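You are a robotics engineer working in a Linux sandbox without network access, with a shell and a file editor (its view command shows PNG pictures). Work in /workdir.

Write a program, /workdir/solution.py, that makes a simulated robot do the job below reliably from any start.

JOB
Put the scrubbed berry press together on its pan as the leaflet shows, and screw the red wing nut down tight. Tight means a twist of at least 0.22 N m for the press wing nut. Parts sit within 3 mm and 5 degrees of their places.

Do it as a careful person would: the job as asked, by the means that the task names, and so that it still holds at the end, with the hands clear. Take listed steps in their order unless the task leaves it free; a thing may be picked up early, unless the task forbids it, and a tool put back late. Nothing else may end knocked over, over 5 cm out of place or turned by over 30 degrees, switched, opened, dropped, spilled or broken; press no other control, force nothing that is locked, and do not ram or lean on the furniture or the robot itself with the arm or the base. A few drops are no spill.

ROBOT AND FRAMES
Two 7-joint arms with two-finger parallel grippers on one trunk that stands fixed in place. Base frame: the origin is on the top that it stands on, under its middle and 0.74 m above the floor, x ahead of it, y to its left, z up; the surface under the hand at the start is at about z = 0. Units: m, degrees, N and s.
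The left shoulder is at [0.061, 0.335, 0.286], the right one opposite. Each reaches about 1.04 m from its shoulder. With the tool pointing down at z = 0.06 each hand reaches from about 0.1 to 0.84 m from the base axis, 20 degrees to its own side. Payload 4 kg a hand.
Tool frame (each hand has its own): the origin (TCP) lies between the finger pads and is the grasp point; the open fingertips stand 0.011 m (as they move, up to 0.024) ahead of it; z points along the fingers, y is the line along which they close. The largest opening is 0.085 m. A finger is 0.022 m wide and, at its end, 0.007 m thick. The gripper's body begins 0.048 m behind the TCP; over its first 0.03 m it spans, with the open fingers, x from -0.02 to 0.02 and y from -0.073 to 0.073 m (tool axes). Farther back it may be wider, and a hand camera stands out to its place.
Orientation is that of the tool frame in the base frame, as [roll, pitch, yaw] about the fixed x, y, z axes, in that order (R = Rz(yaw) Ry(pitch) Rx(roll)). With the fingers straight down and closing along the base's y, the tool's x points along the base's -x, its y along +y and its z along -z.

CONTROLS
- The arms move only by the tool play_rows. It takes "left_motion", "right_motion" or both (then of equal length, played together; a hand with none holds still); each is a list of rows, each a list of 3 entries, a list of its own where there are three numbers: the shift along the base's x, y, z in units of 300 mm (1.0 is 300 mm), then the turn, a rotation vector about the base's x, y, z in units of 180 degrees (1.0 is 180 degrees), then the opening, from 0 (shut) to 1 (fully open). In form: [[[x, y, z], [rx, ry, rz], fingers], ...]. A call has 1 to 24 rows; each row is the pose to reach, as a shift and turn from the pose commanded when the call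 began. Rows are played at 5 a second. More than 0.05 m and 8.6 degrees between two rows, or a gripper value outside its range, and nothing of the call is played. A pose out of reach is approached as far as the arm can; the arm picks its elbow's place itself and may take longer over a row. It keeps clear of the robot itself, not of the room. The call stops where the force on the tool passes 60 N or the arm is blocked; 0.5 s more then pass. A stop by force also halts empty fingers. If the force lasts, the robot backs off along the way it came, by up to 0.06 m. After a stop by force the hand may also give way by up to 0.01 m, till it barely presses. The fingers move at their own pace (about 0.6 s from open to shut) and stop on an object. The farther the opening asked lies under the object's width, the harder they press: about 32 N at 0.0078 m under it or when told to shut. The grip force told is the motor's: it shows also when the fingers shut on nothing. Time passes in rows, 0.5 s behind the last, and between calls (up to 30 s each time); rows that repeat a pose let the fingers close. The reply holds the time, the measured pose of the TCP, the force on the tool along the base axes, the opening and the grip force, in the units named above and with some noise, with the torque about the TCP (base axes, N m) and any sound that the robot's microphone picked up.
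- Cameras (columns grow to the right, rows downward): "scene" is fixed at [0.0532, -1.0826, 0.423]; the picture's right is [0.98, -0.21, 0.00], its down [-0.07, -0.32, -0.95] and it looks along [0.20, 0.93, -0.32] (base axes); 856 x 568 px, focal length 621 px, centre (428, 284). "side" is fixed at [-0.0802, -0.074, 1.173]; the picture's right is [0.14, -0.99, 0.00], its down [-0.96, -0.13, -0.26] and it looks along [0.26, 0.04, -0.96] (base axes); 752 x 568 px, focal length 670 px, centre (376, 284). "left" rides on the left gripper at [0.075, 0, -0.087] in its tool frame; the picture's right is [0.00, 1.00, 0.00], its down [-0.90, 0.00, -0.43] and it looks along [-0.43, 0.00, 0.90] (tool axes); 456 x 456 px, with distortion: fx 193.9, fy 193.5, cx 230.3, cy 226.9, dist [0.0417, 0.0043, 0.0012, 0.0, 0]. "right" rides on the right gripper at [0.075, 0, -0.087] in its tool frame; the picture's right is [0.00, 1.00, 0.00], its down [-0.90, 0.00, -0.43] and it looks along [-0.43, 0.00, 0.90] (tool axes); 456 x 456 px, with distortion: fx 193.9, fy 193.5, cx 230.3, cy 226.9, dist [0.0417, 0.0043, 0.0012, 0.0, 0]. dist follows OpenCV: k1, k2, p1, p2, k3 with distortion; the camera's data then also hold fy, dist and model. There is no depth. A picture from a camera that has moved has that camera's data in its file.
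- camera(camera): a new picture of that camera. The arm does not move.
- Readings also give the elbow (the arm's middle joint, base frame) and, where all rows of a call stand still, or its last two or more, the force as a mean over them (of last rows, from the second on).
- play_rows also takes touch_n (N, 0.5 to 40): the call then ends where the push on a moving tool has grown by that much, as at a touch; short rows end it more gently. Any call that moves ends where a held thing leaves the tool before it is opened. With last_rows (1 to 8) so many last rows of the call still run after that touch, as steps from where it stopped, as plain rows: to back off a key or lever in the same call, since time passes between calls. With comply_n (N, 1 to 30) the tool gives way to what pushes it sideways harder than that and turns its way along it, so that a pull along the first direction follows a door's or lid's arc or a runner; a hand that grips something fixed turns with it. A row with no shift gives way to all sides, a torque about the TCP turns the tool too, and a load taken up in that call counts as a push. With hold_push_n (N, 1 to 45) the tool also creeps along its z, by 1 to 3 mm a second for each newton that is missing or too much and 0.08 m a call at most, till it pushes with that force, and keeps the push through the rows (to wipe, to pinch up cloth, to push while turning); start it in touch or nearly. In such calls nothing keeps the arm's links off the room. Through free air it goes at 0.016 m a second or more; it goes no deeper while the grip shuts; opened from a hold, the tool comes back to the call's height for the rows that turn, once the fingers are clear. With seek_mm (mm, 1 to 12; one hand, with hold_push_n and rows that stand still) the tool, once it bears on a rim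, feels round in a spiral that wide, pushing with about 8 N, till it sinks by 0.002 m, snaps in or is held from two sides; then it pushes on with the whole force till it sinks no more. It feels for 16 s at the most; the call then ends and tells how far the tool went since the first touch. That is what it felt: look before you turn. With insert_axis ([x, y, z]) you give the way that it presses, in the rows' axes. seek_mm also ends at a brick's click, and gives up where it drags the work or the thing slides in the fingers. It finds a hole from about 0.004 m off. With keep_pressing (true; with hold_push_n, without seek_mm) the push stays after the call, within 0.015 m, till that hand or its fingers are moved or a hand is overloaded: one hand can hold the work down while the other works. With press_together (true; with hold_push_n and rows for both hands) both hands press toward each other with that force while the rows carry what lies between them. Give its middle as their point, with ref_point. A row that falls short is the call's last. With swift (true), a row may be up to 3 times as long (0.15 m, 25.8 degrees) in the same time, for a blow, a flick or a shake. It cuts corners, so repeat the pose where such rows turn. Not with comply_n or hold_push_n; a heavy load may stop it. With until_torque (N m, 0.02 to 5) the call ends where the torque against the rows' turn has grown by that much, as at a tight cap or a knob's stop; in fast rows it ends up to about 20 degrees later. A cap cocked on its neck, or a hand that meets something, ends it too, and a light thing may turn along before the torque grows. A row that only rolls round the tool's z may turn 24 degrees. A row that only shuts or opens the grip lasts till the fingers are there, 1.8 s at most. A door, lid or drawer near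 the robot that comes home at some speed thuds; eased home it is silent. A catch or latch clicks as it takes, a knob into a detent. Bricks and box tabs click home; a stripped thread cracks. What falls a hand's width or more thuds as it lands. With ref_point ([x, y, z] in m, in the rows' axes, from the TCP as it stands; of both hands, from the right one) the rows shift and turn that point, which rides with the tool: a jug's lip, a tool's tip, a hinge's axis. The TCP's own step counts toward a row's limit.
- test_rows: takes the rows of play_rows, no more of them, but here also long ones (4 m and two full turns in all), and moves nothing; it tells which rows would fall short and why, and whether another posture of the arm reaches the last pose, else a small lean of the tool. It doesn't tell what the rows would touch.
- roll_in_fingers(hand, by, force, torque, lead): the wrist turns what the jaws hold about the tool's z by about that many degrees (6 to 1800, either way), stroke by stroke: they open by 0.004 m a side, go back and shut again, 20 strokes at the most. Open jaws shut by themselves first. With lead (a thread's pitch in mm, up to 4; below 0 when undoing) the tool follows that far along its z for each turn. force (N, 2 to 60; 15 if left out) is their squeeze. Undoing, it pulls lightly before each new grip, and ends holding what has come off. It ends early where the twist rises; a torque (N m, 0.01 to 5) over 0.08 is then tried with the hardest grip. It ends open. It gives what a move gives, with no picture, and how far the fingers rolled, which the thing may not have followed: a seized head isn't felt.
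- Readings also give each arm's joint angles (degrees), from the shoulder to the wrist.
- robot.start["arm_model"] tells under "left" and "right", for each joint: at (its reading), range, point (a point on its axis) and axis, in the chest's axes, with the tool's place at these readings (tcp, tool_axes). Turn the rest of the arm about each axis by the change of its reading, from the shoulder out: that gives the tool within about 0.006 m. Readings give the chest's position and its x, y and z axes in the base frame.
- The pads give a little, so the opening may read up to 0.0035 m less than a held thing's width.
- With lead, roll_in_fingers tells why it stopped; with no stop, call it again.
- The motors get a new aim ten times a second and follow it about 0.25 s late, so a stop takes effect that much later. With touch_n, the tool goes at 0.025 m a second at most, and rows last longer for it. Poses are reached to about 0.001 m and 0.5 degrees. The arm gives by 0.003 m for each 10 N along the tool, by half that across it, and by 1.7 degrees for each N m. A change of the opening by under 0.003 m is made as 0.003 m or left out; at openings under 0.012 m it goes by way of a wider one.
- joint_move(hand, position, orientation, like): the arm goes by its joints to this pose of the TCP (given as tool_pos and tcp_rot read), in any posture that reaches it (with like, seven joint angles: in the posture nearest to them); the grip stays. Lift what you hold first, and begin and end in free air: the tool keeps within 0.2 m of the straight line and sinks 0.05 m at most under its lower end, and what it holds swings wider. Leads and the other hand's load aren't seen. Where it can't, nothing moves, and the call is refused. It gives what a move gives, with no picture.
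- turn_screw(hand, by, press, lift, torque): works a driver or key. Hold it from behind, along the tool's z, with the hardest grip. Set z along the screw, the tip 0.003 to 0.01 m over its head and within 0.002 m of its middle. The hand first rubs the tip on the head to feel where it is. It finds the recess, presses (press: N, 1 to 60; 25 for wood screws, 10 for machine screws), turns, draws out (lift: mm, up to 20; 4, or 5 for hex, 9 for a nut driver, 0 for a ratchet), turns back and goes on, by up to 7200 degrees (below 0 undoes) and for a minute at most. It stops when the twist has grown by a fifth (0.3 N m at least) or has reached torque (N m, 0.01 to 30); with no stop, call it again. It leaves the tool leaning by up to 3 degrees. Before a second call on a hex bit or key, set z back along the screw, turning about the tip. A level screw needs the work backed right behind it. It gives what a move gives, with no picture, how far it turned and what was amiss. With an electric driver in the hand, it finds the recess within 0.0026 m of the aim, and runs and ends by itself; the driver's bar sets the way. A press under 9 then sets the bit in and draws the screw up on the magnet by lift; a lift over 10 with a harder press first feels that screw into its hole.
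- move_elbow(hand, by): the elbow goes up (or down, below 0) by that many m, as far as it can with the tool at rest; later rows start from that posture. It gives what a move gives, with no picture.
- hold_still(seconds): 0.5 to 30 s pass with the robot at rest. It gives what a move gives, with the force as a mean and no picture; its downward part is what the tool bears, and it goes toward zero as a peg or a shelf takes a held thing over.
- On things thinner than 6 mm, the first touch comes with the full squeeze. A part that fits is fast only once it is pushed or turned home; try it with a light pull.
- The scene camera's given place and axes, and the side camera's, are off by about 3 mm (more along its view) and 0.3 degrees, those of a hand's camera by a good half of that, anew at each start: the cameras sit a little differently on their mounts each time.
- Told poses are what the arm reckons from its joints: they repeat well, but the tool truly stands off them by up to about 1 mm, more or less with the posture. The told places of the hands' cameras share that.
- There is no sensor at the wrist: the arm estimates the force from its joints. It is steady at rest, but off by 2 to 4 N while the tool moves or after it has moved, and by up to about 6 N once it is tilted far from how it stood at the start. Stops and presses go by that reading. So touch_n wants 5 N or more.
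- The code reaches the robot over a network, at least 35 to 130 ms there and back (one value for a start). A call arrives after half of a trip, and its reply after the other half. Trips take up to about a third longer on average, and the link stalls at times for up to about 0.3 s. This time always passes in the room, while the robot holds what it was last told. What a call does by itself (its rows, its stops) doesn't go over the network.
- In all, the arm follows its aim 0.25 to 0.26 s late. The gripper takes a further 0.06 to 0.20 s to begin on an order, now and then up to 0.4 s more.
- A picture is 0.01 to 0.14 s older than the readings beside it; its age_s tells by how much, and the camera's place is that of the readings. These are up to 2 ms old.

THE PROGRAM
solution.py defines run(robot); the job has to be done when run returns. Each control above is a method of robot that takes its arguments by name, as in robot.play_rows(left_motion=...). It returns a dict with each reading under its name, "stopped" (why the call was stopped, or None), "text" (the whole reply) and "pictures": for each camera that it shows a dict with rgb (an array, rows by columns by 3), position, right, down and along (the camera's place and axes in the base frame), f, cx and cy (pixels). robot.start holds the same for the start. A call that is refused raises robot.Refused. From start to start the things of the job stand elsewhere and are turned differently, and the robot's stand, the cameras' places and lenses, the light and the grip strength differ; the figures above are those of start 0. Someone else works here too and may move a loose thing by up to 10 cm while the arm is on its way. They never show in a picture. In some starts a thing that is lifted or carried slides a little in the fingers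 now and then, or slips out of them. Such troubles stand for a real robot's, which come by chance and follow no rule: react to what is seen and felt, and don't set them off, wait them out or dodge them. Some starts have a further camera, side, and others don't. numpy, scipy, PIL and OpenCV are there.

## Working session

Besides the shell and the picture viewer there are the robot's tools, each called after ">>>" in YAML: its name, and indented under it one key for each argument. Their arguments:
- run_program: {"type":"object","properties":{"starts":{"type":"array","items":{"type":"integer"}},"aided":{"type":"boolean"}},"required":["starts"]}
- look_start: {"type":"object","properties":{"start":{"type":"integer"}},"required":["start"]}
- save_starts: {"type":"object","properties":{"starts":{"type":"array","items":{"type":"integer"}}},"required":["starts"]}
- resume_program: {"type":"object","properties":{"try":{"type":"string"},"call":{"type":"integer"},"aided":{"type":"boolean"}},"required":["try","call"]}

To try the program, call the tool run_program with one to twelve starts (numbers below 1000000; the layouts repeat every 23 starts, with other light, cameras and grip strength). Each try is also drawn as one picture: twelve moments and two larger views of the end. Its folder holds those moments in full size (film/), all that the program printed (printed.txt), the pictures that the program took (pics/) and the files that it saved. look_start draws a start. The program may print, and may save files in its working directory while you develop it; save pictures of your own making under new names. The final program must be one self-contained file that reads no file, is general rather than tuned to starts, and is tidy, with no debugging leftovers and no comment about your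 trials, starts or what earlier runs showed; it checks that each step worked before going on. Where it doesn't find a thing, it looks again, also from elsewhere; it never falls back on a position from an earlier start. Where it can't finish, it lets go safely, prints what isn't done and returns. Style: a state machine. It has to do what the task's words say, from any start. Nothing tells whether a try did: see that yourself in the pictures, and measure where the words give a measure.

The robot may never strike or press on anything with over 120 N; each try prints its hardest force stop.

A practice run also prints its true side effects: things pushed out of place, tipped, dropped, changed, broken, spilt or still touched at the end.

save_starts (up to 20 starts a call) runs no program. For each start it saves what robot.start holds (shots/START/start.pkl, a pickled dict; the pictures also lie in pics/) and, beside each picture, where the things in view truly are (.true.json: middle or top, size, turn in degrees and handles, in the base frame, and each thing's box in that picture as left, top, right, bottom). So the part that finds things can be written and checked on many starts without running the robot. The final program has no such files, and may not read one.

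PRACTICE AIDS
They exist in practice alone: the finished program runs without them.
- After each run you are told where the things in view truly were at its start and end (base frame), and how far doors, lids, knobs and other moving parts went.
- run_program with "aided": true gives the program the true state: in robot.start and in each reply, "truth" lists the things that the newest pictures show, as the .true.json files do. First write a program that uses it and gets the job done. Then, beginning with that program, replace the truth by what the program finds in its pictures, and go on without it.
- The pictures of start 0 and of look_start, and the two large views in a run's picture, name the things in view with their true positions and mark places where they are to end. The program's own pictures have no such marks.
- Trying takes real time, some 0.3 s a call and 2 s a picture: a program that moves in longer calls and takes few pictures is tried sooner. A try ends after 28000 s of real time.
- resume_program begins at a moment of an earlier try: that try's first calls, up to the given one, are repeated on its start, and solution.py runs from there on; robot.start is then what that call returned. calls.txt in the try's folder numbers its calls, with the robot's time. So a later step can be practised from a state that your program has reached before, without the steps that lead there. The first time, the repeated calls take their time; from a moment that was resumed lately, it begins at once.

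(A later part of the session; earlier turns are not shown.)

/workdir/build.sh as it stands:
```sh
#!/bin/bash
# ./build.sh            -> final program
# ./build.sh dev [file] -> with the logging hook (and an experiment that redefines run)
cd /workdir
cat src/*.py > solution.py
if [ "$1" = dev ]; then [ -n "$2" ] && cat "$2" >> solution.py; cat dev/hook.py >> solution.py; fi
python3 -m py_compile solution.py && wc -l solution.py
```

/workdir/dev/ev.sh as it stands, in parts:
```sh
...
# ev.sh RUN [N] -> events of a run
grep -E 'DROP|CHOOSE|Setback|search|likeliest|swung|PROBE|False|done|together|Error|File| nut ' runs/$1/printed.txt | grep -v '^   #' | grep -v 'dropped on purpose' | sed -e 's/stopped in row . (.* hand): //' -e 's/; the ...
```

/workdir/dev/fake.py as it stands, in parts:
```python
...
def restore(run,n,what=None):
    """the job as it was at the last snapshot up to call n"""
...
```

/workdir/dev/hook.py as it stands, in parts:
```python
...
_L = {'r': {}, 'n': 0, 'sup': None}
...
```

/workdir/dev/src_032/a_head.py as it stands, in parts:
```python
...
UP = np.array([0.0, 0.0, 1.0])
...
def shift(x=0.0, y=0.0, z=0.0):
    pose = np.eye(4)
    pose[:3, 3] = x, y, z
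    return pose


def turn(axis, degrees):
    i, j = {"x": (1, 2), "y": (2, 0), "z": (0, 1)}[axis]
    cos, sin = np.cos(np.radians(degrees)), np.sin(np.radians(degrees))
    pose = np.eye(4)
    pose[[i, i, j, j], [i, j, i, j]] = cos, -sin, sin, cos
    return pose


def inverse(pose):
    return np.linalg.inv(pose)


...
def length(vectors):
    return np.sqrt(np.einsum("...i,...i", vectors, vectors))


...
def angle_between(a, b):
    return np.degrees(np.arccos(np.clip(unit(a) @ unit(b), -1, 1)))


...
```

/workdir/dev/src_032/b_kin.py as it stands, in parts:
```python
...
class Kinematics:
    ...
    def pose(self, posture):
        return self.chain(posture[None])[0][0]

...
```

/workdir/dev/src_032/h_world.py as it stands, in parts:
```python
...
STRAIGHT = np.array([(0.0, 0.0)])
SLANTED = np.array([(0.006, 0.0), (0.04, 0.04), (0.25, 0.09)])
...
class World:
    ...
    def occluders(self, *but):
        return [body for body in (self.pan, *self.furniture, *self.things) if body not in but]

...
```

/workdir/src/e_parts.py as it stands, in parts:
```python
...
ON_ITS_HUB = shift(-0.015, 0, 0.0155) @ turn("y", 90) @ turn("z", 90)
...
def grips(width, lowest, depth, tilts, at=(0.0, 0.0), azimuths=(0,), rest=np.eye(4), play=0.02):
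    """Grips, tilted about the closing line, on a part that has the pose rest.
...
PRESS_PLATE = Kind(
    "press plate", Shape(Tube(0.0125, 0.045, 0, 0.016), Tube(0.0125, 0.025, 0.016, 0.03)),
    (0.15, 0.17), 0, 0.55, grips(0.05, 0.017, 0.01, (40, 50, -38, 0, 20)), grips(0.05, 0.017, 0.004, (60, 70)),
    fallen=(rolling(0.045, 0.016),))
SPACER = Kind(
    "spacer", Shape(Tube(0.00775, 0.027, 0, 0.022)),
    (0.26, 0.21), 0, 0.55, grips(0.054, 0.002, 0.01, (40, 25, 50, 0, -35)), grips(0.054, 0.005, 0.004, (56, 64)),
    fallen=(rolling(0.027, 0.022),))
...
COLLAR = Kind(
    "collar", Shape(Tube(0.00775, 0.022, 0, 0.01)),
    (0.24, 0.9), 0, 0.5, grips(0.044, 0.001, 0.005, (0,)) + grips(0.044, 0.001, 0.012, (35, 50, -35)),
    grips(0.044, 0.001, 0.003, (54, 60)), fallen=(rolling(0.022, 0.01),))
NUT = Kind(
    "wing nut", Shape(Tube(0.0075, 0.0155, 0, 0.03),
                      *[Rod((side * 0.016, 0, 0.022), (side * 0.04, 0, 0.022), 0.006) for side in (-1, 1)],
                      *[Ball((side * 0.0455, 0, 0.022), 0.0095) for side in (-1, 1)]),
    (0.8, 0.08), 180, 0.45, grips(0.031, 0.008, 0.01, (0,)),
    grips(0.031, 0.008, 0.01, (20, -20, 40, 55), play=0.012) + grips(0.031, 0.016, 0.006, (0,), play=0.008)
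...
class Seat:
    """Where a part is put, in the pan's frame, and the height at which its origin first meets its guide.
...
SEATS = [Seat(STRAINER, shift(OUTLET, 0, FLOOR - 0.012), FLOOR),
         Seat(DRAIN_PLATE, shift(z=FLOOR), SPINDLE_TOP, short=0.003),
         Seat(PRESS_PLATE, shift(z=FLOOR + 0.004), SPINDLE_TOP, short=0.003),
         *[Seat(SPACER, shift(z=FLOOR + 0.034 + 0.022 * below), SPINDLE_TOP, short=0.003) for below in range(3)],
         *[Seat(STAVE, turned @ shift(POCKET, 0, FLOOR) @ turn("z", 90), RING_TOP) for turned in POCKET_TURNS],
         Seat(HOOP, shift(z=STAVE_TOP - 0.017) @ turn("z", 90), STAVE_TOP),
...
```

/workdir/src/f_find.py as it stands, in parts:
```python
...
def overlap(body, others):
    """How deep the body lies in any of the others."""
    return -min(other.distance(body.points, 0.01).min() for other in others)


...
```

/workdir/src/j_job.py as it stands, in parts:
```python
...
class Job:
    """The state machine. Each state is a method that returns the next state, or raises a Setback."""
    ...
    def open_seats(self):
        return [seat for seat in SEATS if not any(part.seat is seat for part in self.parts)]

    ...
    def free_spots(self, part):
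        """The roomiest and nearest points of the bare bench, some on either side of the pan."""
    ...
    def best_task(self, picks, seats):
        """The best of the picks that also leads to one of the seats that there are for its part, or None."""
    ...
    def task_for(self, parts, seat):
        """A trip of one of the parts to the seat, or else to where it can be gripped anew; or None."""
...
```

```bash
cd /workdir/dev; cat > x12.py <<'EOF'


# ---- experiment: rings stood on edge, nut turned over
Job.open_seats = property(lambda s: [seat for seat in SEATS[:6] + SEATS[15:] if not any(p.seat is seat for p in s.parts)])
_stunts = {2: 1, 3: 1, 15: 1, 16: 2}
_choose12 = Job.choose
def choose(self):
    if not self.open_seats: return self.finish
    seat = self.open_seats[0]; i, kind = SEATS.index(seat), seat.kind
    loose = [p for p in self.parts if p.kind is kind and not p.seat]
    if all(p.upright for p in loose):
        if _stunts.get(i):
            _stunts[i] -= 1
            rest = shift(z=0.0095) @ turn("y", 116) @ shift(-0.0455, 0, -0.022) if kind is NUT else kind.fallen[0]
            to_pan = inverse(self.world.pan.pose)
            picks = self.picks(loose, kind.spare_grips + kind.grips, (STRAIGHT, SLANTED))
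            task = self.best_task(picks, lambda part: [Seat(kind, to_pan @ shift(*spot) @ turn("z", a) @ rest, rest[2, 3], short=0.002) for spot in self.free_spots(part)[:3] for a in range(10, 360, 60)])
            print('@%d DROP stunt' % _L['n'], kind.name, bool(task))
            if task:
                self.task, self.setbacks = task, 0
                return self.approach
        if kind is NUT:
            print('@%d DROP nut upright, done' % _L['n'])
            return self.finish
    return _choose12(self)
Job.choose = choose
EOF
cd ..; ./build.sh dev dev/x12.py; cd dev; cat > t97.py <<'EOF'
"""can the planner flip an upside-down nut / pick rings on edge? random places in logged worlds"""
from fake import *
rng=np.random.default_rng(int(sys.argv[1]))
for run in sys.argv[2:]:
  for kind,si in ((NUT,16),(SPACER,3),(PRESS_PLATE,2),(COLLAR,15)):
    out=[]
    for k in range(3):
        j=restore(run,60,'choose'); p=[q for q in j.parts if q.kind is kind][0]
        # earlier parts are seated
        for s in SEATS[:si]:
            q=next(q for q in j.parts if q.kind is s.kind and not q.seat and q is not p) if not any(q.seat is s for q in j.parts) else None
            if q: q.seat,q.pose=s,j.world.pan.pose@s.pose
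        while True:
            p.pose=shift(*(p.pose[:2,3]+rng.normal(size=2)*.04))@turn('z',rng.uniform(0,360))@kind.fallen[-1]
            if overlap(p,j.world.occluders(p))<-.005 and length((p.middle-j.world.pan.pose[:3,3])[:2])>.15: break
        t=time.time(); task=j.task_for([p],SEATS[si])
        out.append(task and ('seat' if task.seat in SEATS else 'aside%d'%angle_between(task.seat.pose[:3,2],UP))+' g%d'%(kind.grips+kind.spare_grips+kind.lying_grips).index(task.grip)+' %ds'%(time.time()-t))
    print(run,kind.name,out,flush=True)
EOF
(timeout 500 python3 t97.py 1 031_start62 031_start63 031_start64 > /tmp/a.txt 2>&1 & timeout 500 python3 t97.py 2 031_start66 031_start69 031_start70 > /tmp/b.txt 2>&1; wait); cat /tmp/a.txt /tmp/b.txt
```

```text
2322 solution.py
031_start62 wing nut ['aside62 g14 0s', 'aside90 g18 2s', 'aside90 g18 2s']
031_start62 spacer ['seat g2 0s', 'seat g0 0s', 'seat g0 0s']
031_start62 press plate ['seat g0 0s', 'seat g1 0s', 'seat g0 0s']
031_start62 collar ['aside0 g4 1s', 'aside0 g5 1s', 'aside0 g5 1s']
031_start63 wing nut ['aside61 g14 0s', 'aside90 g18 2s', 'aside61 g14 0s']
031_start63 spacer ['seat g0 0s', 'seat g0 0s', 'seat g0 0s']
031_start63 press plate ['seat g0 0s', 'aside0 g6 1s', 'aside0 g6 1s']
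031_start63 collar ['seat g2 0s', 'seat g2 0s', 'seat g2 0s']
031_start64 wing nut ['aside62 g14 0s', 'aside62 g14 0s', 'aside62 g14 0s']
031_start64 spacer ['seat g2 0s', 'seat g0 0s', 'aside0 g6 2s']
031_start64 press plate ['seat g1 0s', 'seat g1 0s', 'seat g1 0s']
031_start64 collar ['aside0 g4 1s', 'seat g2 0s', 'seat g2 0s']
031_start66 wing nut ['aside61 g14 0s', 'aside61 g14 0s', 'aside61 g14 0s']
031_start66 spacer [None, 'seat g2 0s', 'seat g0 0s']
031_start66 press plate ['seat g1 0s', 'seat g0 0s', 'seat g0 0s']
031_start66 collar ['seat g2 0s', 'seat g2 0s', 'seat g2 0s']
031_start69 wing nut ['aside90 g18 2s', 'aside61 g14 0s', 'aside61 g14 0s']
031_start69 spacer ['seat g0 0s', 'seat g0 0s', 'seat g0 0s']
031_start69 press plate ['seat g0 0s', 'seat g0 0s', 'seat g0 0s']
031_start69 collar ['aside0 g5 1s', None, None]
031_start70 wing nut ['aside61 g14 0s', 'aside61 g14 0s', 'aside61 g14 0s']
031_start70 spacer ['aside0 g6 1s', 'aside0 g6 1s', None]
031_start70 press plate ['seat g0 0s', 'seat g0 0s', 'seat g0 0s']
031_start70 collar [None, None, 'seat g2 0s']
```

```bash
cd /workdir/dev; cat > t98.py <<'EOF'
"""routes for an upside-down nut without the wing release"""
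from fake import *
rng=np.random.default_rng(int(sys.argv[1]))
NUT.spare_grips=NUT.spare_grips[:-2]
NUT.lying_grips=grips(0.031, 0.0095, 0.006, (0, 20, 40, 55), (-0.013, 0), (0,), ON_ITS_HUB)
for run in sys.argv[2:]:
    kind,si=NUT,16; out=[]
    for k in range(6):
        j=restore(run,60,'choose'); p=[q for q in j.parts if q.kind is kind][0]
        for s in SEATS[:si]:
            q=next(q for q in j.parts if q.kind is s.kind and not q.seat and q is not p) if not any(q.seat is s for q in j.parts) else None
            if q: q.seat,q.pose=s,j.world.pan.pose@s.pose
        while True:
            p.pose=shift(*(p.pose[:2,3]+rng.normal(size=2)*.04))@turn('z',rng.uniform(0,360))@kind.fallen[-1]
            if overlap(p,j.world.occluders(p))<-.005 and length((p.middle-j.world.pan.pose[:3,3])[:2])>.15: break
        t=time.time(); task=j.task_for([p],SEATS[si])
        out.append(task and 'a%d'%angle_between(task.seat.pose[:3,2],UP)+' g%d'%(kind.grips+kind.spare_grips+kind.lying_grips).index(task.grip)+' %ds'%(time.time()-t))
    print(run,out,flush=True)
EOF
(timeout 500 python3 t98.py 1 031_start62 031_start63 031_start64 031_start65 > /tmp/a.txt 2>&1 & timeout 500 python3 t98.py 2 031_start66 031_start69 031_start70 031_start71 > /tmp/b.txt 2>&1; wait); cat /tmp/a.txt /tmp/b.txt
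```

```text
031_start62 [None, 'a90 g16 2s', 'a90 g16 2s', 'a90 g16 2s', 'a90 g17 2s', 'a90 g16 2s']
031_start63 ['a90 g17 2s', 'a90 g16 2s', 'a90 g16 2s', 'a90 g16 2s', 'a90 g17 2s', 'a90 g16 2s']
031_start64 ['a90 g16 2s', 'a90 g16 2s', 'a90 g16 2s', 'a90 g17 2s', 'a90 g17 2s', 'a90 g16 2s']
031_start65 ['a90 g17 2s', None, 'a90 g17 2s', 'a90 g16 2s', None, 'a90 g17 2s']
031_start66 ['a90 g17 2s', None, 'a90 g16 2s', None, 'a90 g16 2s', None]
031_start69 ['a90 g16 2s', 'a90 g17 2s', 'a90 g16 2s', 'a90 g17 2s', 'a90 g17 2s', 'a90 g16 2s']
031_start70 ['a90 g16 2s', None, 'a90 g17 2s', 'a90 g17 2s', 'a90 g17 2s', 'a90 g16 2s']
031_start71 ['a90 g16 2s', 'a90 g17 2s', 'a90 g17 2s', 'a90 g17 2s', 'a90 g16 2s', 'a90 g16 2s']
```

>>> run_program:
  starts: [75,86,87,88,89,90,91,92]
  aided: true

```text
start 75: the program ran to its end; ended at 1159 s after 538 calls; force stops 0; side effects: none; picture: runs/033_start75/film.png
truly, at the start (base frame, m): outlet strainer middle [0.043, -0.17, 0.018], turned 40.0 degrees; drain plate middle [0.276, -0.125, 0.01], turned -162.0 degrees; wooden press plate middle [0.224, -0.327, 0.015], turned 99.0 degrees; spacer block middle [0.07, 0.077, 0.011], turned -79.0 degrees; spacer block middle [0.333, -0.341, 0.011], turned 44.0 degrees; spacer block middle [0.441, -0.108, 0.011], turned -7.0 degrees; thrust collar middle [0.411, -0.269, 0.005], turned 8.0 degrees; oak stave middle [0.17, 0.283, 0.054], turned -84.0 degrees; oak stave middle [0.216, 0.288, 0.054], turned -84.0 degrees; oak stave middle [0.262, 0.293, 0.054], turned -84.0 degrees; oak stave middle [0.308, 0.298, 0.054], turned -84.0 degrees; oak stave middle [0.178, 0.217, 0.054], turned -84.0 degrees; oak stave middle [0.223, 0.222, 0.054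], turned -84.0 degrees; oak stave middle [0.269, 0.227, 0.054], turned -84.0 degrees; oak stave middle [0.315, 0.232, 0.054], turned -84.0 degrees; basket hoop middle [0.334, 0.444, 0.022], turned 57.0 degrees
truly, at the end (base frame, m): outlet strainer middle [0.225, 0.074, 0.061], turned -125.0 degrees; drain plate middle [0.316, 0.075, 0.065], turned -117.0 degrees; wooden press plate middle [0.316, 0.076, 0.074], turned 90.0 degrees; spacer block middle [0.315, 0.074, 0.144], turned -124.0 degrees; spacer block middle [0.314, 0.074, 0.1], turned 114.0 degrees; spacer block middle [0.314, 0.075, 0.122], turned 38.0 degrees; thrust collar middle [0.315, 0.074, 0.16], turned 53.0 degrees; oak stave middle [0.17, 0.283, 0.054], turned -84.0 degrees; oak stave middle [0.216, 0.288, 0.054], turned -84.0 degrees; oak stave middle [0.262, 0.293, 0.054], turned -84.0 degrees; oak stave middle [0.308, 0.298, 0.054], turned -84.0 degrees; oak stave middle [0.178, 0.217, 0.054], turned -84.0 degrees; oak stave middle [0.223, 0.222, 0.054], turned -84.0 degrees; oak stave middle [0.269, 0.227, 0.054], turned -84.0 degrees; oak stave middle [0.315, 0.232, 0.054], turned -84.0 degrees; basket hoop middle [0.334, 0.444, 0.022], turned 57.0 degrees

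start 86: the program ran to its end; ended at 897 s after 323 calls; force stops 0; side effects: none; picture: runs/033_start86/film.png
truly, at the start (base frame, m): outlet strainer middle [0.144, 0.12, 0.018], turned 149.0 degrees; drain plate middle [0.127, -0.001, 0.01], turned 16.0 degrees; wooden press plate middle [0.137, -0.209, 0.015], turned 61.0 degrees; spacer block middle [0.277, -0.006, 0.011], turned -7.0 degrees; spacer block middle [0.419, -0.002, 0.011], turned -92.0 degrees; spacer block middle [0.281, -0.112, 0.011], turned 170.0 degrees; thrust collar middle [0.398, -0.181, 0.005], turned -76.0 degrees; oak stave middle [0.298, 0.409, 0.054], turned -82.0 degrees; oak stave middle [0.344, 0.415, 0.054], turned -82.0 degrees; oak stave middle [0.389, 0.422, 0.054], turned -82.0 degrees; oak stave middle [0.435, 0.428, 0.054], turned -82.0 degrees; oak stave middle [0.307, 0.344, 0.054], turned -82.0 degrees; oak stave middle [0.353, 0.35, 0.054], turned -82.0 degrees; oak stave middle [0.398, 0.356, 0.054], turned -82.0 degrees; oak stave middle [0.444, 0.362, 0.054], turned -82.0 degrees; basket hoop middle [0.327, 0.584, 0.022], turned -179.0 degrees
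truly, at the end (base frame, m): outlet strainer middle [0.209, 0.137, 0.018], turned 134.0 degrees; drain plate middle [0.127, -0.001, 0.01], turned 16.0 degrees; wooden press plate middle [0.137, -0.209, 0.015], turned 61.0 degrees; spacer block middle [0.277, -0.006, 0.011], turned -7.0 degrees; spacer block middle [0.419, -0.002, 0.011], turned -92.0 degrees; spacer block middle [0.281, -0.112, 0.011], turned 170.0 degrees; thrust collar middle [0.398, -0.181, 0.005], turned -76.0 degrees; oak stave middle [0.298, 0.409, 0.054], turned -82.0 degrees; oak stave middle [0.344, 0.415, 0.054], turned -82.0 degrees; oak stave middle [0.389, 0.422, 0.054], turned -82.0 degrees; oak stave middle [0.435, 0.428, 0.054], turned -82.0 degrees; oak stave middle [0.307, 0.344, 0.054], turned -82.0 degrees; oak stave middle [0.353, 0.35, 0.054], turned -82.0 degrees; oak stave middle [0.398, 0.356, 0.054], turned -82.0 degrees; oak stave middle [0.444, 0.362, 0.054], turned -82.0 degrees; basket hoop middle [0.327, 0.584, 0.022], turned -179.0 degrees

start 87: the program ran to its end; ended at 940 s after 380 calls; force stops 0; side effects: none; picture: runs/033_start87/film.png
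truly, at the start (base frame, m): outlet strainer middle [0.315, -0.276, 0.018], turned 106.0 degrees; drain plate middle [0.125, 0.042, 0.01], turned -4.0 degrees; wooden press plate middle [0.409, -0.441, 0.015], turned 78.0 degrees; spacer block middle [0.386, -0.213, 0.011], turned 56.0 degrees; spacer block middle [0.22, -0.216, 0.011], turned -31.0 degrees; spacer block middle [0.54, -0.314, 0.011], turned 43.0 degrees; thrust collar middle [0.516, -0.432, 0.005], turned -20.0 degrees; oak stave middle [0.286, 0.24, 0.054], turned -89.0 degrees; oak stave middle [0.332, 0.241, 0.054], turned -89.0 degrees; oak stave middle [0.378, 0.242, 0.054], turned -89.0 degrees; oak stave middle [0.424, 0.243, 0.054], turned -89.0 degrees; oak stave middle [0.288, 0.174, 0.054], turned -89.0 degrees; oak stave middle [0.334, 0.175, 0.054], turned -89.0 degrees; oak stave middle [0.38, 0.176, 0.054], turned -89.0 degrees; oak stave middle [0.426, 0.177, 0.054], turned -89.0 degrees; basket hoop middle [0.474, 0.396, 0.022], turned -30.0 degrees
truly, at the end (base frame, m): outlet strainer middle [0.224, -0.025, 0.061], turned -58.0 degrees; drain plate middle [0.314, -0.025, 0.065], turned -22.0 degrees; wooden press plate middle [0.476, -0.424, 0.015], turned 123.0 degrees; spacer block middle [0.386, -0.213, 0.011], turned 56.0 degrees; spacer block middle [0.22, -0.216, 0.011], turned -31.0 degrees; spacer block middle [0.54, -0.314, 0.011], turned 43.0 degrees; thrust collar middle [0.523, -0.434, 0.005], turned -20.0 degrees; oak stave middle [0.286, 0.24, 0.054], turned -89.0 degrees; oak stave middle [0.332, 0.241, 0.054], turned -89.0 degrees; oak stave middle [0.378, 0.242, 0.054], turned -89.0 degrees; oak stave middle [0.424, 0.243, 0.054], turned -89.0 degrees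; oak stave middle [0.288, 0.174, 0.054], turned -89.0 degrees; oak stave middle [0.334, 0.175, 0.054], turned -89.0 degrees; oak stave middle [0.38, 0.176, 0.054], turned -89.0 degrees; oak stave middle [0.426, 0.177, 0.054], turned -89.0 degrees; basket hoop middle [0.474, 0.396, 0.022], turned -30.0 degrees

start 88: the program ran to its end; ended at 1049 s after 503 calls; force stops 0; side effects: none; picture: runs/033_start88/film.png
truly, at the start (base frame, m): outlet strainer middle [0.198, 0.075, 0.018], turned -39.0 degrees; drain plate middle [0.089, -0.121, 0.01], turned 27.0 degrees; wooden press plate middle [0.227, -0.278, 0.015], turned -161.0 degrees; spacer block middle [0.626, -0.143, 0.011], turned 163.0 degrees; spacer block middle [0.493, 0.006, 0.011], turned 169.0 degrees; spacer block middle [0.128, 0.168, 0.011], turned 176.0 degrees; thrust collar middle [0.41, -0.187, 0.005], turned -94.0 degrees; oak stave middle [0.189, 0.444, 0.054], turned -91.0 degrees; oak stave middle [0.235, 0.443, 0.054], turned -91.0 degrees; oak stave middle [0.281, 0.442, 0.054], turned -91.0 degrees; oak stave middle [0.327, 0.441, 0.054], turned -91.0 degrees; oak stave middle [0.188, 0.378, 0.054], turned -91.0 degrees; oak stave middle [0.234, 0.377, 0.054], turned -91.0 degrees; oak stave middle [0.28, 0.376, 0.054], turned -91.0 degrees; oak stave middle [0.326, 0.375, 0.054], turned -91.0 degrees; basket hoop middle [0.274, 0.598, 0.022], turned -79.0 degrees
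truly, at the end (base frame, m): outlet strainer middle [0.224, 0.175, 0.061], turned 111.0 degrees; drain plate middle [0.315, 0.175, 0.065], turned -33.0 degrees; wooden press plate middle [0.315, 0.175, 0.074], turned 30.0 degrees; spacer block middle [0.315, 0.175, 0.1], turned -64.0 degrees; spacer block middle [0.314, 0.175, 0.122], turned -177.0 degrees; spacer block middle [0.315, 0.175, 0.144], turned 145.0 degrees; thrust collar middle [0.315, 0.175, 0.16], turned -60.0 degrees; oak stave middle [0.189, 0.444, 0.054], turned -91.0 degrees; oak stave middle [0.235, 0.443, 0.054], turned -91.0 degrees; oak stave middle [0.281, 0.442, 0.054], turned -91.0 degrees; oak stave middle [0.327, 0.441, 0.054], turned -91.0 degrees; oak stave middle [0.188, 0.378, 0.054], turned -91.0 degrees; oak stave middle [0.234, 0.377, 0.054], turned -91.0 degrees; oak stave middle [0.28, 0.376, 0.054], turned -91.0 degrees; oak stave middle [0.326, 0.375, 0.054], turned -91.0 degrees; basket hoop middle [0.274, 0.598, 0.022], turned -79.0 degrees

start 89: the program ran to its end; ended at 1172 s after 535 calls; force stops 0; side effects: none; picture: runs/033_start89/film.png
truly, at the start (base frame, m): outlet strainer middle [0.256, -0.198, 0.018], turned 45.0 degrees; drain plate middle [0.149, -0.038, 0.01], turned -16.0 degrees; wooden press plate middle [0.162, -0.182, 0.015], turned -162.0 degrees; spacer block middle [0.28, -0.032, 0.011], turned 119.0 degrees; spacer block middle [0.427, -0.004, 0.011], turned 65.0 degrees; spacer block middle [0.387, -0.215, 0.011], turned 126.0 degrees; thrust collar middle [0.53, -0.123, 0.005], turned 131.0 degrees; oak stave middle [0.272, 0.402, 0.054], turned -94.0 degrees; oak stave middle [0.317, 0.399, 0.054],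 turned -94.0 degrees; oak stave middle [0.363, 0.396, 0.054], turned -94.0 degrees; oak stave middle [0.409, 0.392, 0.054], turned -94.0 degrees; oak stave middle [0.267, 0.336, 0.054], turned -94.0 degrees; oak stave middle [0.313, 0.333, 0.054], turned -94.0 degrees; oak stave middle [0.359, 0.33, 0.054], turned -94.0 degrees; oak stave middle [0.405, 0.327, 0.054], turned -94.0 degrees; basket hoop middle [0.418, 0.62, 0.022], turned -35.0 degrees
truly, at the end (base frame, m): outlet strainer middle [0.225, 0.175, 0.061], turned -149.0 degrees; drain plate middle [0.315, 0.175, 0.065], turned -62.0 degrees; wooden press plate middle [0.314, 0.175, 0.074], turned 135.0 degrees; spacer block middle [0.315, 0.176, 0.1], turned 85.0 degrees; spacer block middle [0.315, 0.176, 0.122], turned 64.0 degrees; spacer block middle [0.315, 0.175, 0.144], turned 145.0 degrees; thrust collar middle [0.315, 0.175, 0.16], turned 139.0 degrees; oak stave middle [0.272, 0.402, 0.054], turned -94.0 degrees; oak stave middle [0.317, 0.399, 0.054], turned -94.0 degrees; oak stave middle [0.363, 0.396, 0.054], turned -94.0 degrees; oak stave middle [0.409, 0.392, 0.054], turned -94.0 degrees; oak stave middle [0.267, 0.336, 0.054], turned -94.0 degrees; oak stave middle [0.313, 0.333, 0.054], turned -94.0 degrees; oak stave middle [0.359, 0.33, 0.054], turned -94.0 degrees; oak stave middle [0.405, 0.327, 0.054], turned -94.0 degrees; basket hoop middle [0.418, 0.62, 0.022], turned -35.0 degrees

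start 90: the program ran to its end; ended at 960 s after 434 calls; force stops 0; side effects: none; picture: runs/033_start90/film.png
truly, at the start (base frame, m): outlet strainer middle [0.107, 0.034, 0.018], turned 107.0 degrees; drain plate middle [0.357, -0.386, 0.01], turned 130.0 degrees; wooden press plate middle [0.163, -0.216, 0.015], turned -157.0 degrees; spacer block middle [0.206, -0.418, 0.011], turned -140.0 degrees; spacer block middle [0.605, -0.365, 0.011], turned -148.0 degrees; spacer block middle [0.152, -0.081, 0.011], turned 28.0 degrees; thrust collar middle [0.356, -0.21, 0.005], turned 109.0 degrees; oak stave middle [0.282, 0.314, 0.054], turned -86.0 degrees; oak stave middle [0.328, 0.318, 0.054], turned -86.0 degrees; oak stave middle [0.374, 0.321, 0.054], turned -86.0 degrees; oak stave middle [0.42, 0.325, 0.054], turned -86.0 degrees; oak stave middle [0.287, 0.248, 0.054], turned -86.0 degrees; oak stave middle [0.333, 0.252, 0.054], turned -86.0 degrees; oak stave middle [0.379, 0.255, 0.054], turned -86.0 degrees; oak stave middle [0.425, 0.259, 0.054], turned -86.0 degrees; basket hoop middle [0.425, 0.46, 0.022], turned -161.0 degrees
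truly, at the end (base frame, m): outlet strainer middle [0.225, 0.025, 0.061], turned -87.0 degrees; drain plate middle [0.314, 0.025, 0.065], turned -173.0 degrees; wooden press plate middle [0.315, 0.025, 0.074], turned -15.0 degrees; spacer block middle [0.315, 0.026, 0.1], turned -165.0 degrees; spacer block middle [0.316, 0.024, 0.144], turned -103.0 degrees; spacer block middle [0.315, 0.026, 0.122], turned 52.0 degrees; thrust collar middle [0.314, 0.025, 0.16], turned 137.0 degrees; oak stave middle [0.282, 0.314, 0.054], turned -86.0 degrees; oak stave middle [0.328, 0.318, 0.054], turned -86.0 degrees; oak stave middle [0.374, 0.321, 0.054], turned -86.0 degrees; oak stave middle [0.42, 0.325, 0.054], turned -86.0 degrees; oak stave middle [0.287, 0.248, 0.054], turned -86.0 degrees; oak stave middle [0.333, 0.252, 0.054], turned -86.0 degrees; oak stave middle [0.379, 0.255, 0.054], turned -86.0 degrees; oak stave middle [0.425, 0.259, 0.054], turned -86.0 degrees; basket hoop middle [0.425, 0.46, 0.022], turned -161.0 degrees

start 91: the program ran to its end; ended at 1026 s after 509 calls; force stops 0; side effects: none; picture: runs/033_start91/film.png
truly, at the start (base frame, m): outlet strainer middle [0.456, -0.147, 0.018], turned -159.0 degrees; drain plate middle [0.158, -0.241, 0.01], turned 89.0 degrees; wooden press plate middle [0.176, -0.472, 0.015], turned -118.0 degrees; spacer block middle [0.333, -0.435, 0.011], turned -159.0 degrees; spacer block middle [0.213, -0.339, 0.011], turned -119.0 degrees; spacer block middle [0.387, -0.219, 0.011], turned -174.0 degrees; thrust collar middle [0.339, -0.323, 0.005], turned -115.0 degrees; oak stave middle [0.135, 0.111, 0.054], turned -66.0 degrees; oak stave middle [0.177, 0.129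, 0.054], turned -66.0 degrees; oak stave middle [0.219, 0.148, 0.054], turned -66.0 degrees; oak stave middle [0.261, 0.166, 0.054], turned -66.0 degrees; oak stave middle [0.161, 0.05, 0.054], turned -66.0 degrees; oak stave middle [0.203, 0.069, 0.054], turned -66.0 degrees; oak stave middle [0.245, 0.087, 0.054], turned -66.0 degrees; oak stave middle [0.288, 0.106, 0.054], turned -66.0 degrees; basket hoop middle [0.372, 0.341, 0.022], turned -11.0 degrees
truly, at the end (base frame, m): outlet strainer middle [0.225, -0.075, 0.061], turned 80.0 degrees; drain plate middle [0.314, -0.075, 0.065], turned 44.0 degrees; wooden press plate middle [0.314, -0.075, 0.074], turned -15.0 degrees; spacer block middle [0.315, -0.074, 0.122], turned -100.0 degrees; spacer block middle [0.314, -0.075, 0.144], turned -119.0 degrees; spacer block middle [0.315, -0.075, 0.1], turned -133.0 degrees; thrust collar middle [0.315, -0.075, 0.16], turned -30.0 degrees; oak stave middle [0.135, 0.111, 0.054], turned -66.0 degrees; oak stave middle [0.177, 0.129, 0.054], turned -66.0 degrees; oak stave middle [0.219, 0.148, 0.054], turned -66.0 degrees; oak stave middle [0.261, 0.166, 0.054], turned -66.0 degrees; oak stave middle [0.161, 0.05, 0.054], turned -66.0 degrees; oak stave middle [0.203, 0.069, 0.054], turned -66.0 degrees; oak stave middle [0.245, 0.087, 0.054], turned -66.0 degrees; oak stave middle [0.288, 0.106, 0.054], turned -66.0 degrees; basket hoop middle [0.372, 0.341, 0.022], turned -11.0 degrees

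start 92: the program ran to its end; ended at 719 s after 369 calls; force stops 0; side effects: none; picture: runs/033_start92/film.png
truly, at the start (base frame, m): outlet strainer middle [0.116, -0.115, 0.018], turned -11.0 degrees; drain plate middle [0.23, -0.389, 0.01], turned -20.0 degrees; wooden press plate middle [0.192, -0.564, 0.015], turned 39.0 degrees; spacer block middle [0.468, -0.235, 0.011], turned -9.0 degrees; spacer block middle [0.437, -0.318, 0.011], turned -116.0 degrees; spacer block middle [0.349, -0.556, 0.011], turned -2.0 degrees; thrust collar middle [0.143, -0.203, 0.005], turned 23.0 degrees; oak stave middle [0.197, 0.141, 0.054], turned -98.0 degrees; oak stave middle [0.243, 0.135, 0.054], turned -98.0 degrees; oak stave middle [0.288, 0.128, 0.054], turned -98.0 degrees; oak stave middle [0.334, 0.122, 0.054], turned -98.0 degrees; oak stave middle [0.188, 0.075, 0.054], turned -98.0 degrees; oak stave middle [0.234, 0.069, 0.054], turned -98.0 degrees; oak stave middle [0.279, 0.063, 0.054], turned -98.0 degrees; oak stave middle [0.325, 0.057, 0.054], turned -98.0 degrees; basket hoop middle [0.286, 0.307, 0.022], turned -79.0 degrees
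truly, at the end (base frame, m): outlet strainer middle [0.224, -0.125, 0.061], turned 169.0 degrees; drain plate middle [0.314, -0.125, 0.065], turned -36.0 degrees; wooden press plate middle [0.314, -0.124, 0.074], turned -120.0 degrees; spacer block middle [0.315, -0.124, 0.144], turned 22.0 degrees; spacer block middle [0.314, -0.125, 0.122], turned -71.0 degrees; spacer block middle [0.316, -0.125, 0.1], turned 80.0 degrees; thrust collar middle [0.315, -0.125, 0.16], turned 49.0 degrees; oak stave middle [0.197, 0.141, 0.054], turned -98.0 degrees; oak stave middle [0.243, 0.135, 0.054], turned -98.0 degrees; oak stave middle [0.288, 0.128, 0.054], turned -98.0 degrees; oak stave middle [0.334, 0.122, 0.054], turned -98.0 degrees; oak stave middle [0.188, 0.075, 0.054], turned -98.0 degrees; oak stave middle [0.234, 0.069, 0.054], turned -98.0 degrees; oak stave middle [0.279, 0.063, 0.054], turned -98.0 degrees; oak stave middle [0.325, 0.057, 0.054], turned -98.0 degrees; basket hoop middle [0.286, 0.307, 0.022], turned -79.0 degrees
```

```bash
cd /workdir; for s in 75 87 88 89; do echo "== $s"; grep -E 'DROP|CHOOSE| search |Setback' runs/033_start$s/printed.txt | grep -v 'CHOOSE.* [0-9]* \(left\|right\) .* tilt 0 to' | sed -e 's/ cost.*//' -e 's/ course [0-9.]*//' -e 's/stopped in row . (.* hand): //' -e 's/; the commanded.*//' | cut -c1-110 | head -26; done
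```

```text
== 75
@100 DROP stunt press plate True
@100 CHOOSE press plate ASIDE left grip 5 tilt 0 to tilt 90
@137 search press plate [227.3, -209.2, 45.0] tilt 90 err [0.3, 0.8, 1.0] tilt 90
@137 CHOOSE press plate 2 left grip 0 tilt 90 to tilt 0
@167 DROP stunt spacer True
@167 CHOOSE spacer ASIDE left grip 5 tilt 0 to tilt 90
@205 search spacer [257.1, -207.0, 24.8] tilt 91 err [0.1, 0.0, -2.2] tilt 90
@205 CHOOSE spacer 3 left grip 0 tilt 91 to tilt 0
@287 DROP stunt collar True
@287 CHOOSE collar ASIDE right grip 4 tilt 0 to tilt 90
@322 search collar [339.8, -165.1, 20.9] tilt 92 err [-0.2, 0.9, -1.1] tilt 90
@322 CHOOSE collar 15 right grip 2 tilt 92 to tilt 0
@350 DROP stunt wing nut True
@350 CHOOSE wing nut ASIDE right grip 4 tilt 0 to tilt 116
@386 search wing nut [338.5, -257.7, 15.5] tilt 90
@386 CHOOSE wing nut ASIDE right grip 13 tilt 90 to tilt 30
@422 search wing nut [459.5, -221.3, 15.7] tilt 0
@422 DROP stunt wing nut True
@422 CHOOSE wing nut ASIDE left grip 4 tilt 0 to tilt 116
@461 search wing nut [311.5, -170.8, 15.8] tilt 180
@461 CHOOSE wing nut ASIDE right grip 14 tilt 180 to tilt 62
@498 search wing nut [506.8, -257.9, 15.5] tilt 90
@498 CHOOSE wing nut ASIDE right grip 9 tilt 90 to tilt 30
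@534 search wing nut [538.7, -302.6, 15.7] tilt 0
@534 DROP nut upright, done
== 87
@64 CHOOSE drain plate ASIDE right grip 4 tilt 0 to tilt 0
@115 DROP stunt press plate True
@115 CHOOSE press plate ASIDE right grip 5 tilt 0 to tilt 90
Setback in carry: stopped (right hand): the held thing left the tool
@138 search press plate [474.2, -426.2, 32.8] tilt 15 err [-3.8, -0.2, 11.8] tilt 165
@138 CHOOSE press plate 2 right grip 0 tilt 15 to tilt 0
Setback in approach: the press plate is not where it was
@155 search press plate [474.0, -425.8, 32.7] tilt 15 err [-4.0, 0.2, 11.7] tilt 165
@155 CHOOSE press plate 2 right grip 1 tilt 15 to tilt 0
Setback in approach: the press plate is not where it was
@172 search press plate [474.5, -425.9, 32.0] tilt 14 err [-3.5, 0.1, 11.0] tilt 165
@172 CHOOSE press plate 2 right grip 0 tilt 14 to tilt 0
Setback in approach: the press plate is not where it was
@189 search press plate [474.2, -426.0, 32.6] tilt 15 err [-3.8, -0.0, 11.6] tilt 165
@189 CHOOSE press plate 2 right grip 2 tilt 15 to tilt 0
Setback in approach: the press plate is not where it was
@201 search press plate [474.4, -426.0, 32.6] tilt 15 err [-3.6, -0.0, 11.6] tilt 165
@201 CHOOSE press plate 2 left grip 0 tilt 15 to tilt 0
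Setback in approach: the press plate is not where it was
@230 search press plate [474.6, -425.7, 33.1] tilt 15 err [-3.4, 0.3, 12.1] tilt 165
@230 CHOOSE press plate 2 left grip 1 tilt 15 to tilt 0
Setback in grasp: the press plate is not between the fingers
@257 search press plate [451.9, -416.1, 28.3] tilt 2
@257 CHOOSE press plate 2 left grip 0 tilt 2 to tilt 0
Setback in approach: the press plate is not where it was
@284 search press plate [452.1, -416.0, 28.3] tilt 2
== 88
@92 DROP stunt press plate True
@92 CHOOSE press plate ASIDE right grip 5 tilt 0 to tilt 90
@128 search press plate [312.5, -276.8, 45.0] tilt 90 err [-0.5, 0.2, 1.0] tilt 90
@128 CHOOSE press plate 2 left grip 0 tilt 90 to tilt 0
@162 DROP stunt spacer True
@162 CHOOSE spacer ASIDE left grip 5 tilt 0 to tilt 90
@209 search spacer [538.3, -265.1, 25.8] tilt 91 err [-0.7, -0.1, -1.2] tilt 90
@209 CHOOSE spacer 3 right grip 0 tilt 91 to tilt 0
@286 DROP stunt collar True
@286 CHOOSE collar ASIDE right grip 4 tilt 0 to tilt 90
@321 search collar [260.1, -146.2, 21.1] tilt 90 err [-0.9, -0.2, -0.9] tilt 90
@321 CHOOSE collar 15 right grip 2 tilt 90 to tilt 0
@349 DROP stunt wing nut True
@349 CHOOSE wing nut ASIDE left grip 4 tilt 0 to tilt 116
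@386 search wing nut [418.3, -70.6, 15.8] tilt 180
@386 CHOOSE wing nut ASIDE left grip 14 tilt 180 to tilt 62
@424 search wing nut [415.8, 484.1, 15.7] tilt 0
@424 DROP stunt wing nut True
@424 CHOOSE wing nut ASIDE left grip 4 tilt 0 to tilt 116
@463 search wing nut [422.0, -77.1, 15.8] tilt 180
@463 CHOOSE wing nut ASIDE left grip 14 tilt 180 to tilt 62
@499 search wing nut [422.7, -132.9, 15.7] tilt 0
@499 DROP nut upright, done
== 89
@94 DROP stunt press plate True
@94 CHOOSE press plate ASIDE right grip 5 tilt 0 to tilt 90
@129 search press plate [575.1, -259.8, 45.0] tilt 90 err [0.1, 0.2, 0.0] tilt 90
@129 CHOOSE press plate 2 right grip 0 tilt 90 to tilt 0
@159 DROP stunt spacer True
@159 CHOOSE spacer ASIDE right grip 5 tilt 0 to tilt 90
@197 search spacer [577.7, -266.8, 26.0] tilt 90 err [-0.3, 0.2, -1.0] tilt 90
@197 CHOOSE spacer 3 right grip 0 tilt 90 to tilt 0
@279 DROP stunt collar True
@279 CHOOSE collar ASIDE right grip 4 tilt 0 to tilt 90
@313 search collar [502.7, -185.3, 21.0] tilt 92 err [-0.3, 0.7, -1.0] tilt 90
@313 CHOOSE collar 15 right grip 2 tilt 92 to tilt 0
@340 DROP stunt wing nut True
@340 CHOOSE wing nut ASIDE right grip 4 tilt 0 to tilt 116
@377 search wing nut [565.6, -146.2, 15.8] tilt 180
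@377 CHOOSE wing nut ASIDE right grip 14 tilt 180 to tilt 62
@418 search wing nut [571.8, -271.3, 15.5] tilt 90
@418 CHOOSE wing nut ASIDE right grip 8 tilt 90 to tilt 30
@456 search wing nut [420.6, -200.9, 15.7] tilt 0
@456 DROP stunt wing nut True
@456 CHOOSE wing nut ASIDE left grip 4 tilt 0 to tilt 116
@495 search wing nut [328.7, -75.8, 15.5] tilt 90
@495 CHOOSE wing nut ASIDE left grip 8 tilt 90 to tilt 30
@531 search wing nut [197.5, 574.7, 15.7] tilt 0
@531 DROP nut upright, done
```

```bash
cd /workdir; for s in 90 91 92; do echo "== $s"; grep -E 'DROP| search |Setback' runs/033_start$s/printed.txt | sed -e 's/ err.*//' -e 's/stopped in row . (.* hand): //' -e 's/; the commanded.*//' | cut -c1-80 | head -18 | tr '\n' ';'; echo; done; echo == 86; grep -E 'CHOOSE| search |Setback|found' runs/033_start86/printed.txt | cut -c1-100 | head -12; cat dev/t91.py; python3 dev/t91.py | tail -50 | cut -c1-120
```

```text
== 90
@97 DROP stunt press plate True;@132 search press plate [227.7, -255.2, 42.3] tilt 90;@164 DROP stunt spacer True;@200 search spacer [261.5, -331.9, 24.7] tilt 90;@281 DROP stunt collar True;@316 search collar [419.6, -295.0, 20.8] tilt 91;@341 DROP stunt wing nut True;Setback in carry: stopped (right hand): the held thing left the tool;@362 search wing nut [452.6, -230.9, 15.7] tilt 0;@362 DROP stunt wing nut True;Setback in carry: stopped (left hand): the held thing left the tool;@388 search wing nut [349.7, -230.7, 15.8] tilt 180;@432 search wing nut [298.2, -342.1, 15.7] tilt 0;@432 DROP nut upright, done;
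== 91
@92 DROP stunt press plate True;@129 search press plate [448.8, -520.0, 45.0] tilt 90;@157 DROP stunt spacer True;@200 search spacer [577.9, 298.1, 27.0] tilt 90;@286 DROP stunt collar True;@321 search collar [372.9, -442.0, 22.0] tilt 90;@350 DROP stunt wing nut True;@386 search wing nut [405.2, -515.0, 15.8] tilt 180;@424 search wing nut [260.9, -444.8, 15.7] tilt 0;@424 DROP stunt wing nut True;@462 search wing nut [326.7, -510.6, 15.8] tilt 180;@506 search wing nut [257.6, -449.4, 15.7] tilt 0;@506 DROP nut upright, done;
== 92
@96 DROP stunt press plate True;@143 search press plate [185.0, -464.8, 45.0] tilt 90;@170 DROP stunt spacer True;@205 search spacer [263.1, -403.2, 25.7] tilt 90;@285 DROP stunt collar True;@321 search collar [339.9, -484.2, 21.5] tilt 91;Setback in approach: the hand met something on its way to the collar;@337 search collar [340.1, -483.6, 21.4] tilt 92;@365 DROP stunt wing nut False;@365 DROP nut upright, done;
== 86
@39 found stave rack [[0.37, 0.386]]
@39 found press plate [[0.137, -0.209]]
@39 found wing nut [[0.554, -0.077]]
@39 found collar [[0.398, -0.18]]
@39 found spacer [[0.419, -0.001], [0.276, -0.005], [0.282, -0.112]]
@39 found hoop [[0.327, 0.583]]
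@39 found drain plate [[0.128, -0.001]]
@39 found strainer [[0.143, 0.121]]
@39 CHOOSE strainer 0 right grip 0 course 0.0 tilt 0 to tilt 0 cost 0.7 [143.0, 120.7] cpu 35
Setback in approach: the strainer is not where it was
@55 found strainer [[0.208, 0.138]]
@64 search strainer [208.2, 138.3, 16.5] tilt 0 err [-0.8, 1.3, -1.5] tilt 0
"""mover events"""
from common import *
for d in sorted(glob.glob('/workdir/runs/0[23]*')):
    if not os.path.exists(d+'/log.pkl') or not any('not where' in l for l in open(d+'/printed.txt')): continue
    s=int(d.split('start')[-1]); S=json.load(open(f'/workdir/shots/{s%23}/pics/000_left.true.json'))['things']
    lines=[l for l in open(d+'/printed.txt') if not l.startswith('   ')]
    sn=pickle.load(open(d+'/snap.pkl','rb')) if os.path.exists(d+'/snap.pkl') else None
    if not sn: continue
    pan=sn['pan'][:2,3]
    for i,l in enumerate(lines):
        if 'not where' in l and 'stave' not in l:
            ch=[x for x in lines[:i] if 'CHOOSE' in x][-1]; a=np.array(eval(ch[ch.index('['):ch.index(']')+1]))/1e3
            se=next((x for x in lines[i:] if ' search ' in x and x[0]=='@'),None)
            if not se: print(d[-11:],l.strip(),'never found'); break
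            b=np.array(eval(se[se.index('['):se.index(']')+1]))[:2]/1e3
            if length(b-a)>.01: print(d[-11:],l[25:-22],'r %.3f -> %.3f'%(length(a-pan),length(b-pan)),'by %.3f'%length(b-a),'dir',round(heading(b-a)))
023_start19 colla r 0.370 -> 0.456 by 0.087 dir -56
/023_start2 straine r 0.215 -> 0.255 by 0.066 dir -149
023_start35 space r 0.155 -> 0.219 by 0.064 dir -36
/023_start6 wing nu r 0.352 -> 0.442 by 0.091 dir -72
/024_start0 wing nu r 0.329 -> 0.287 by 0.088 dir 179
024_start19 wing nu r 0.252 -> 0.192 by 0.095 dir 147
/025_start0 wing nu r 0.337 -> 0.372 by 0.046 dir -97
025_start12 wing nu r 0.234 -> 0.311 by 0.077 dir -72
/025_start6 wing nu r 0.519 -> 0.503 by 0.093 dir -166
026_start37 press plat r 0.427 -> 0.397 by 0.080 dir 154
026_start38 space r 0.479 -> 0.417 by 0.063 dir 86
026_start39 space r 0.224 -> 0.175 by 0.078 dir -16
026_start41 space r 0.366 -> 0.342 by 0.067 dir -168
026_start42 straine r 0.164 -> 0.154 by 0.010 dir 47
026_start47 space r 0.167 -> 0.236 by 0.070 dir -93
028_start42 straine r 0.164 -> 0.186 by 0.050 dir 149
028_start49 drain plat r 0.174 -> 0.120 by 0.089 dir -60
028_start51 hoo r 0.487 -> 0.523 by 0.100 dir 177
028_start53 space r 0.218 -> 0.276 by 0.089 dir 80
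028_start54 straine r 0.170 -> 0.238 by 0.080 dir -170
028_start54 straine r 0.252 -> 0.239 by 0.016 dir 4
028_start54 straine r 0.253 -> 0.238 by 0.017 dir 8
031_start62 space r 0.309 -> 0.339 by 0.093 dir -134
031_start63 wing nu r 0.347 -> 0.398 by 0.055 dir -20
031_start65 straine r 0.164 -> 0.154 by 0.011 dir 42
031_start68 Setback in approach: the strainer is not where it was never found
031_start71 straine r 0.216 -> 0.231 by 0.057 dir -128
032_start74 space r 0.261 -> 0.311 by 0.051 dir -72
032_start75 drain plat r 0.204 -> 0.243 by 0.078 dir -32
032_start76 space r 0.168 -> 0.206 by 0.057 dir 15
032_start78 press plat r 0.361 -> 0.413 by 0.058 dir -13
032_start79 Setback in approach: the press plate is not where it was never found
032_start85 Setback in approach: the drain plate is not where it was never found
033_start86 straine r 0.180 -> 0.112 by 0.068 dir 15
033_start87 Setback in approach: the press plate is not where it was never found
```

```bash
cd /workdir; cat dev/t94.py dev/t95.py; sed -n 1,40p src/b_kin.py; python3 dev/pic.py 033_start86 4 0.66 57-64 >/dev/null
```

```text
"""MC: is there a grip on a part that was moved to under / next to the pan"""
from fake import *
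rng=np.random.default_rng(int(sys.argv[1])); runs=[d.split('/')[-1] for d in sorted(glob.glob('/workdir/runs/031*')) if '68' not in d]; out=[]
for run in runs[int(sys.argv[1])::2]:
    S=[s for s in snaps(run) if s['what']=='choose']
    for _ in range(int(sys.argv[2])):
        name=rng.choice(['strainer','strainer','drain plate','press plate','spacer','spacer','collar','wing nut'])
        for s in S:
            j=restore(run,s['n'],'choose')
            if j.open_seats and j.open_seats[0].kind.name==name: break
        else: continue
        seat=j.open_seats[0]; p=next(p for p in j.parts if p.kind is seat.kind and not p.seat); c=j.world.pan.pose[:3,3]
        for _ in range(200):
            r,az=rng.uniform(.08,.15),rng.uniform(-180,180); p.pose=shift(*(c*[1,1,0]+apply(turn('z',az),(r,0,0))))@turn('z',rng.uniform(0,180))
            if overlap(p,j.world.occluders(p))<-.005: break
        t0=time.time(); t=j.task_for([p],seat); k=p.kind
        out.append((name,r,az,t and (k.grips+k.spare_grips+k.lying_grips).index(t.grip)))
pickle.dump(out,open(f'/tmp/u{sys.argv[1]}.pkl','wb'))
import pickle
o=pickle.load(open('/tmp/u0.pkl','rb'))+pickle.load(open('/tmp/u1.pkl','rb'))
for k in sorted({x[0] for x in o}): print(k,' '.join(f'{1e3*r:.0f}@{az:.0f}:{"--" if g is None else g}' for n,r,az,g in sorted(o,key=lambda x:x[1]) if n==k))
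print(sum(x[3] is not None for x in o),len(o))


# ---------------------------------------------------------------- the robot's body

FULL_OPENING = 0.085


def fingertip(opening):
    """How far the fingertips stand ahead of the TCP."""
    return np.sqrt(0.0572 ** 2 - (opening / 2 - 0.0052) ** 2) - 0.0325


def hand_spheres(opening):
    """The gripper, its camera and the wrist as spheres (x, y, z, radius) in the tool frame."""
    y, tip, share = opening / 2, fingertip(opening), opening / FULL_OPENING
    knee = (0.007, y + 0.025, tip - 0.047, 0.008)
    quarter = [(0.007, y + 0.0035, tip - 0.004, 0.004), (0.0, y + 0.0035, tip - 0.004, 0.004),
               *np.linspace((0.004, y + 0.007, tip - 0.013, 0.007), (0.004, y + 0.007, tip - 0.033, 0.007), 3),
               *np.linspace(knee, (0.007, 0.058 + 0.006 * share, -0.062 - 0.026 * share, 0.008), 5),
               *np.linspace((0.012, y + 0.008, tip - 0.046, 0.008), (0.012, 0.013, -0.079, 0.008), 5)]
    half = [(0, 0.012, -0.068, 0.02), (0, 0.024, -0.088, 0.02), (0.024, 0.012, -0.112, 0.015),
            (-0.044, 0.011, -0.093, 0.015), (-0.044, 0.011, -0.11, 0.015), (0.062, 0.028, -0.155, 0.022)]
    middle = [(0.084, 0, -0.099, 0.019), (0.055, 0, -0.113, 0.01), (0.062, 0, -0.155, 0.022),
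              (0, 0, -0.125, 0.04), (0, 0, -0.16, 0.042), (0, 0, -0.2, 0.045), (0, 0, -0.25, 0.055)]
    half += [(side * x, y, z, radius) for x, y, z, radius in quarter for side in (-1, 1)]
    return np.array(middle + [(x, side * y, z, radius) for x, y, z, radius in half for side in (-1, 1)])


class Kinematics:
    """One arm's joints. The methods work on many postures (rows of joint angles) at once."""

    LINK_RADIUS = 0.065

    def __init__(self, start, hand):
        model = start["arm_model"][hand]
        chest = np.eye(4)
        chest[:3, :3], chest[:3, 3] = np.transpose(start["chest axes"]), start["chest position"]
        tool = np.eye(4)
        tool[:3, :3] = Rotation.from_matrix(np.transpose(model["tool_axes"])).as_matrix()
        tool[:3, 3] = model["tcp"]
```

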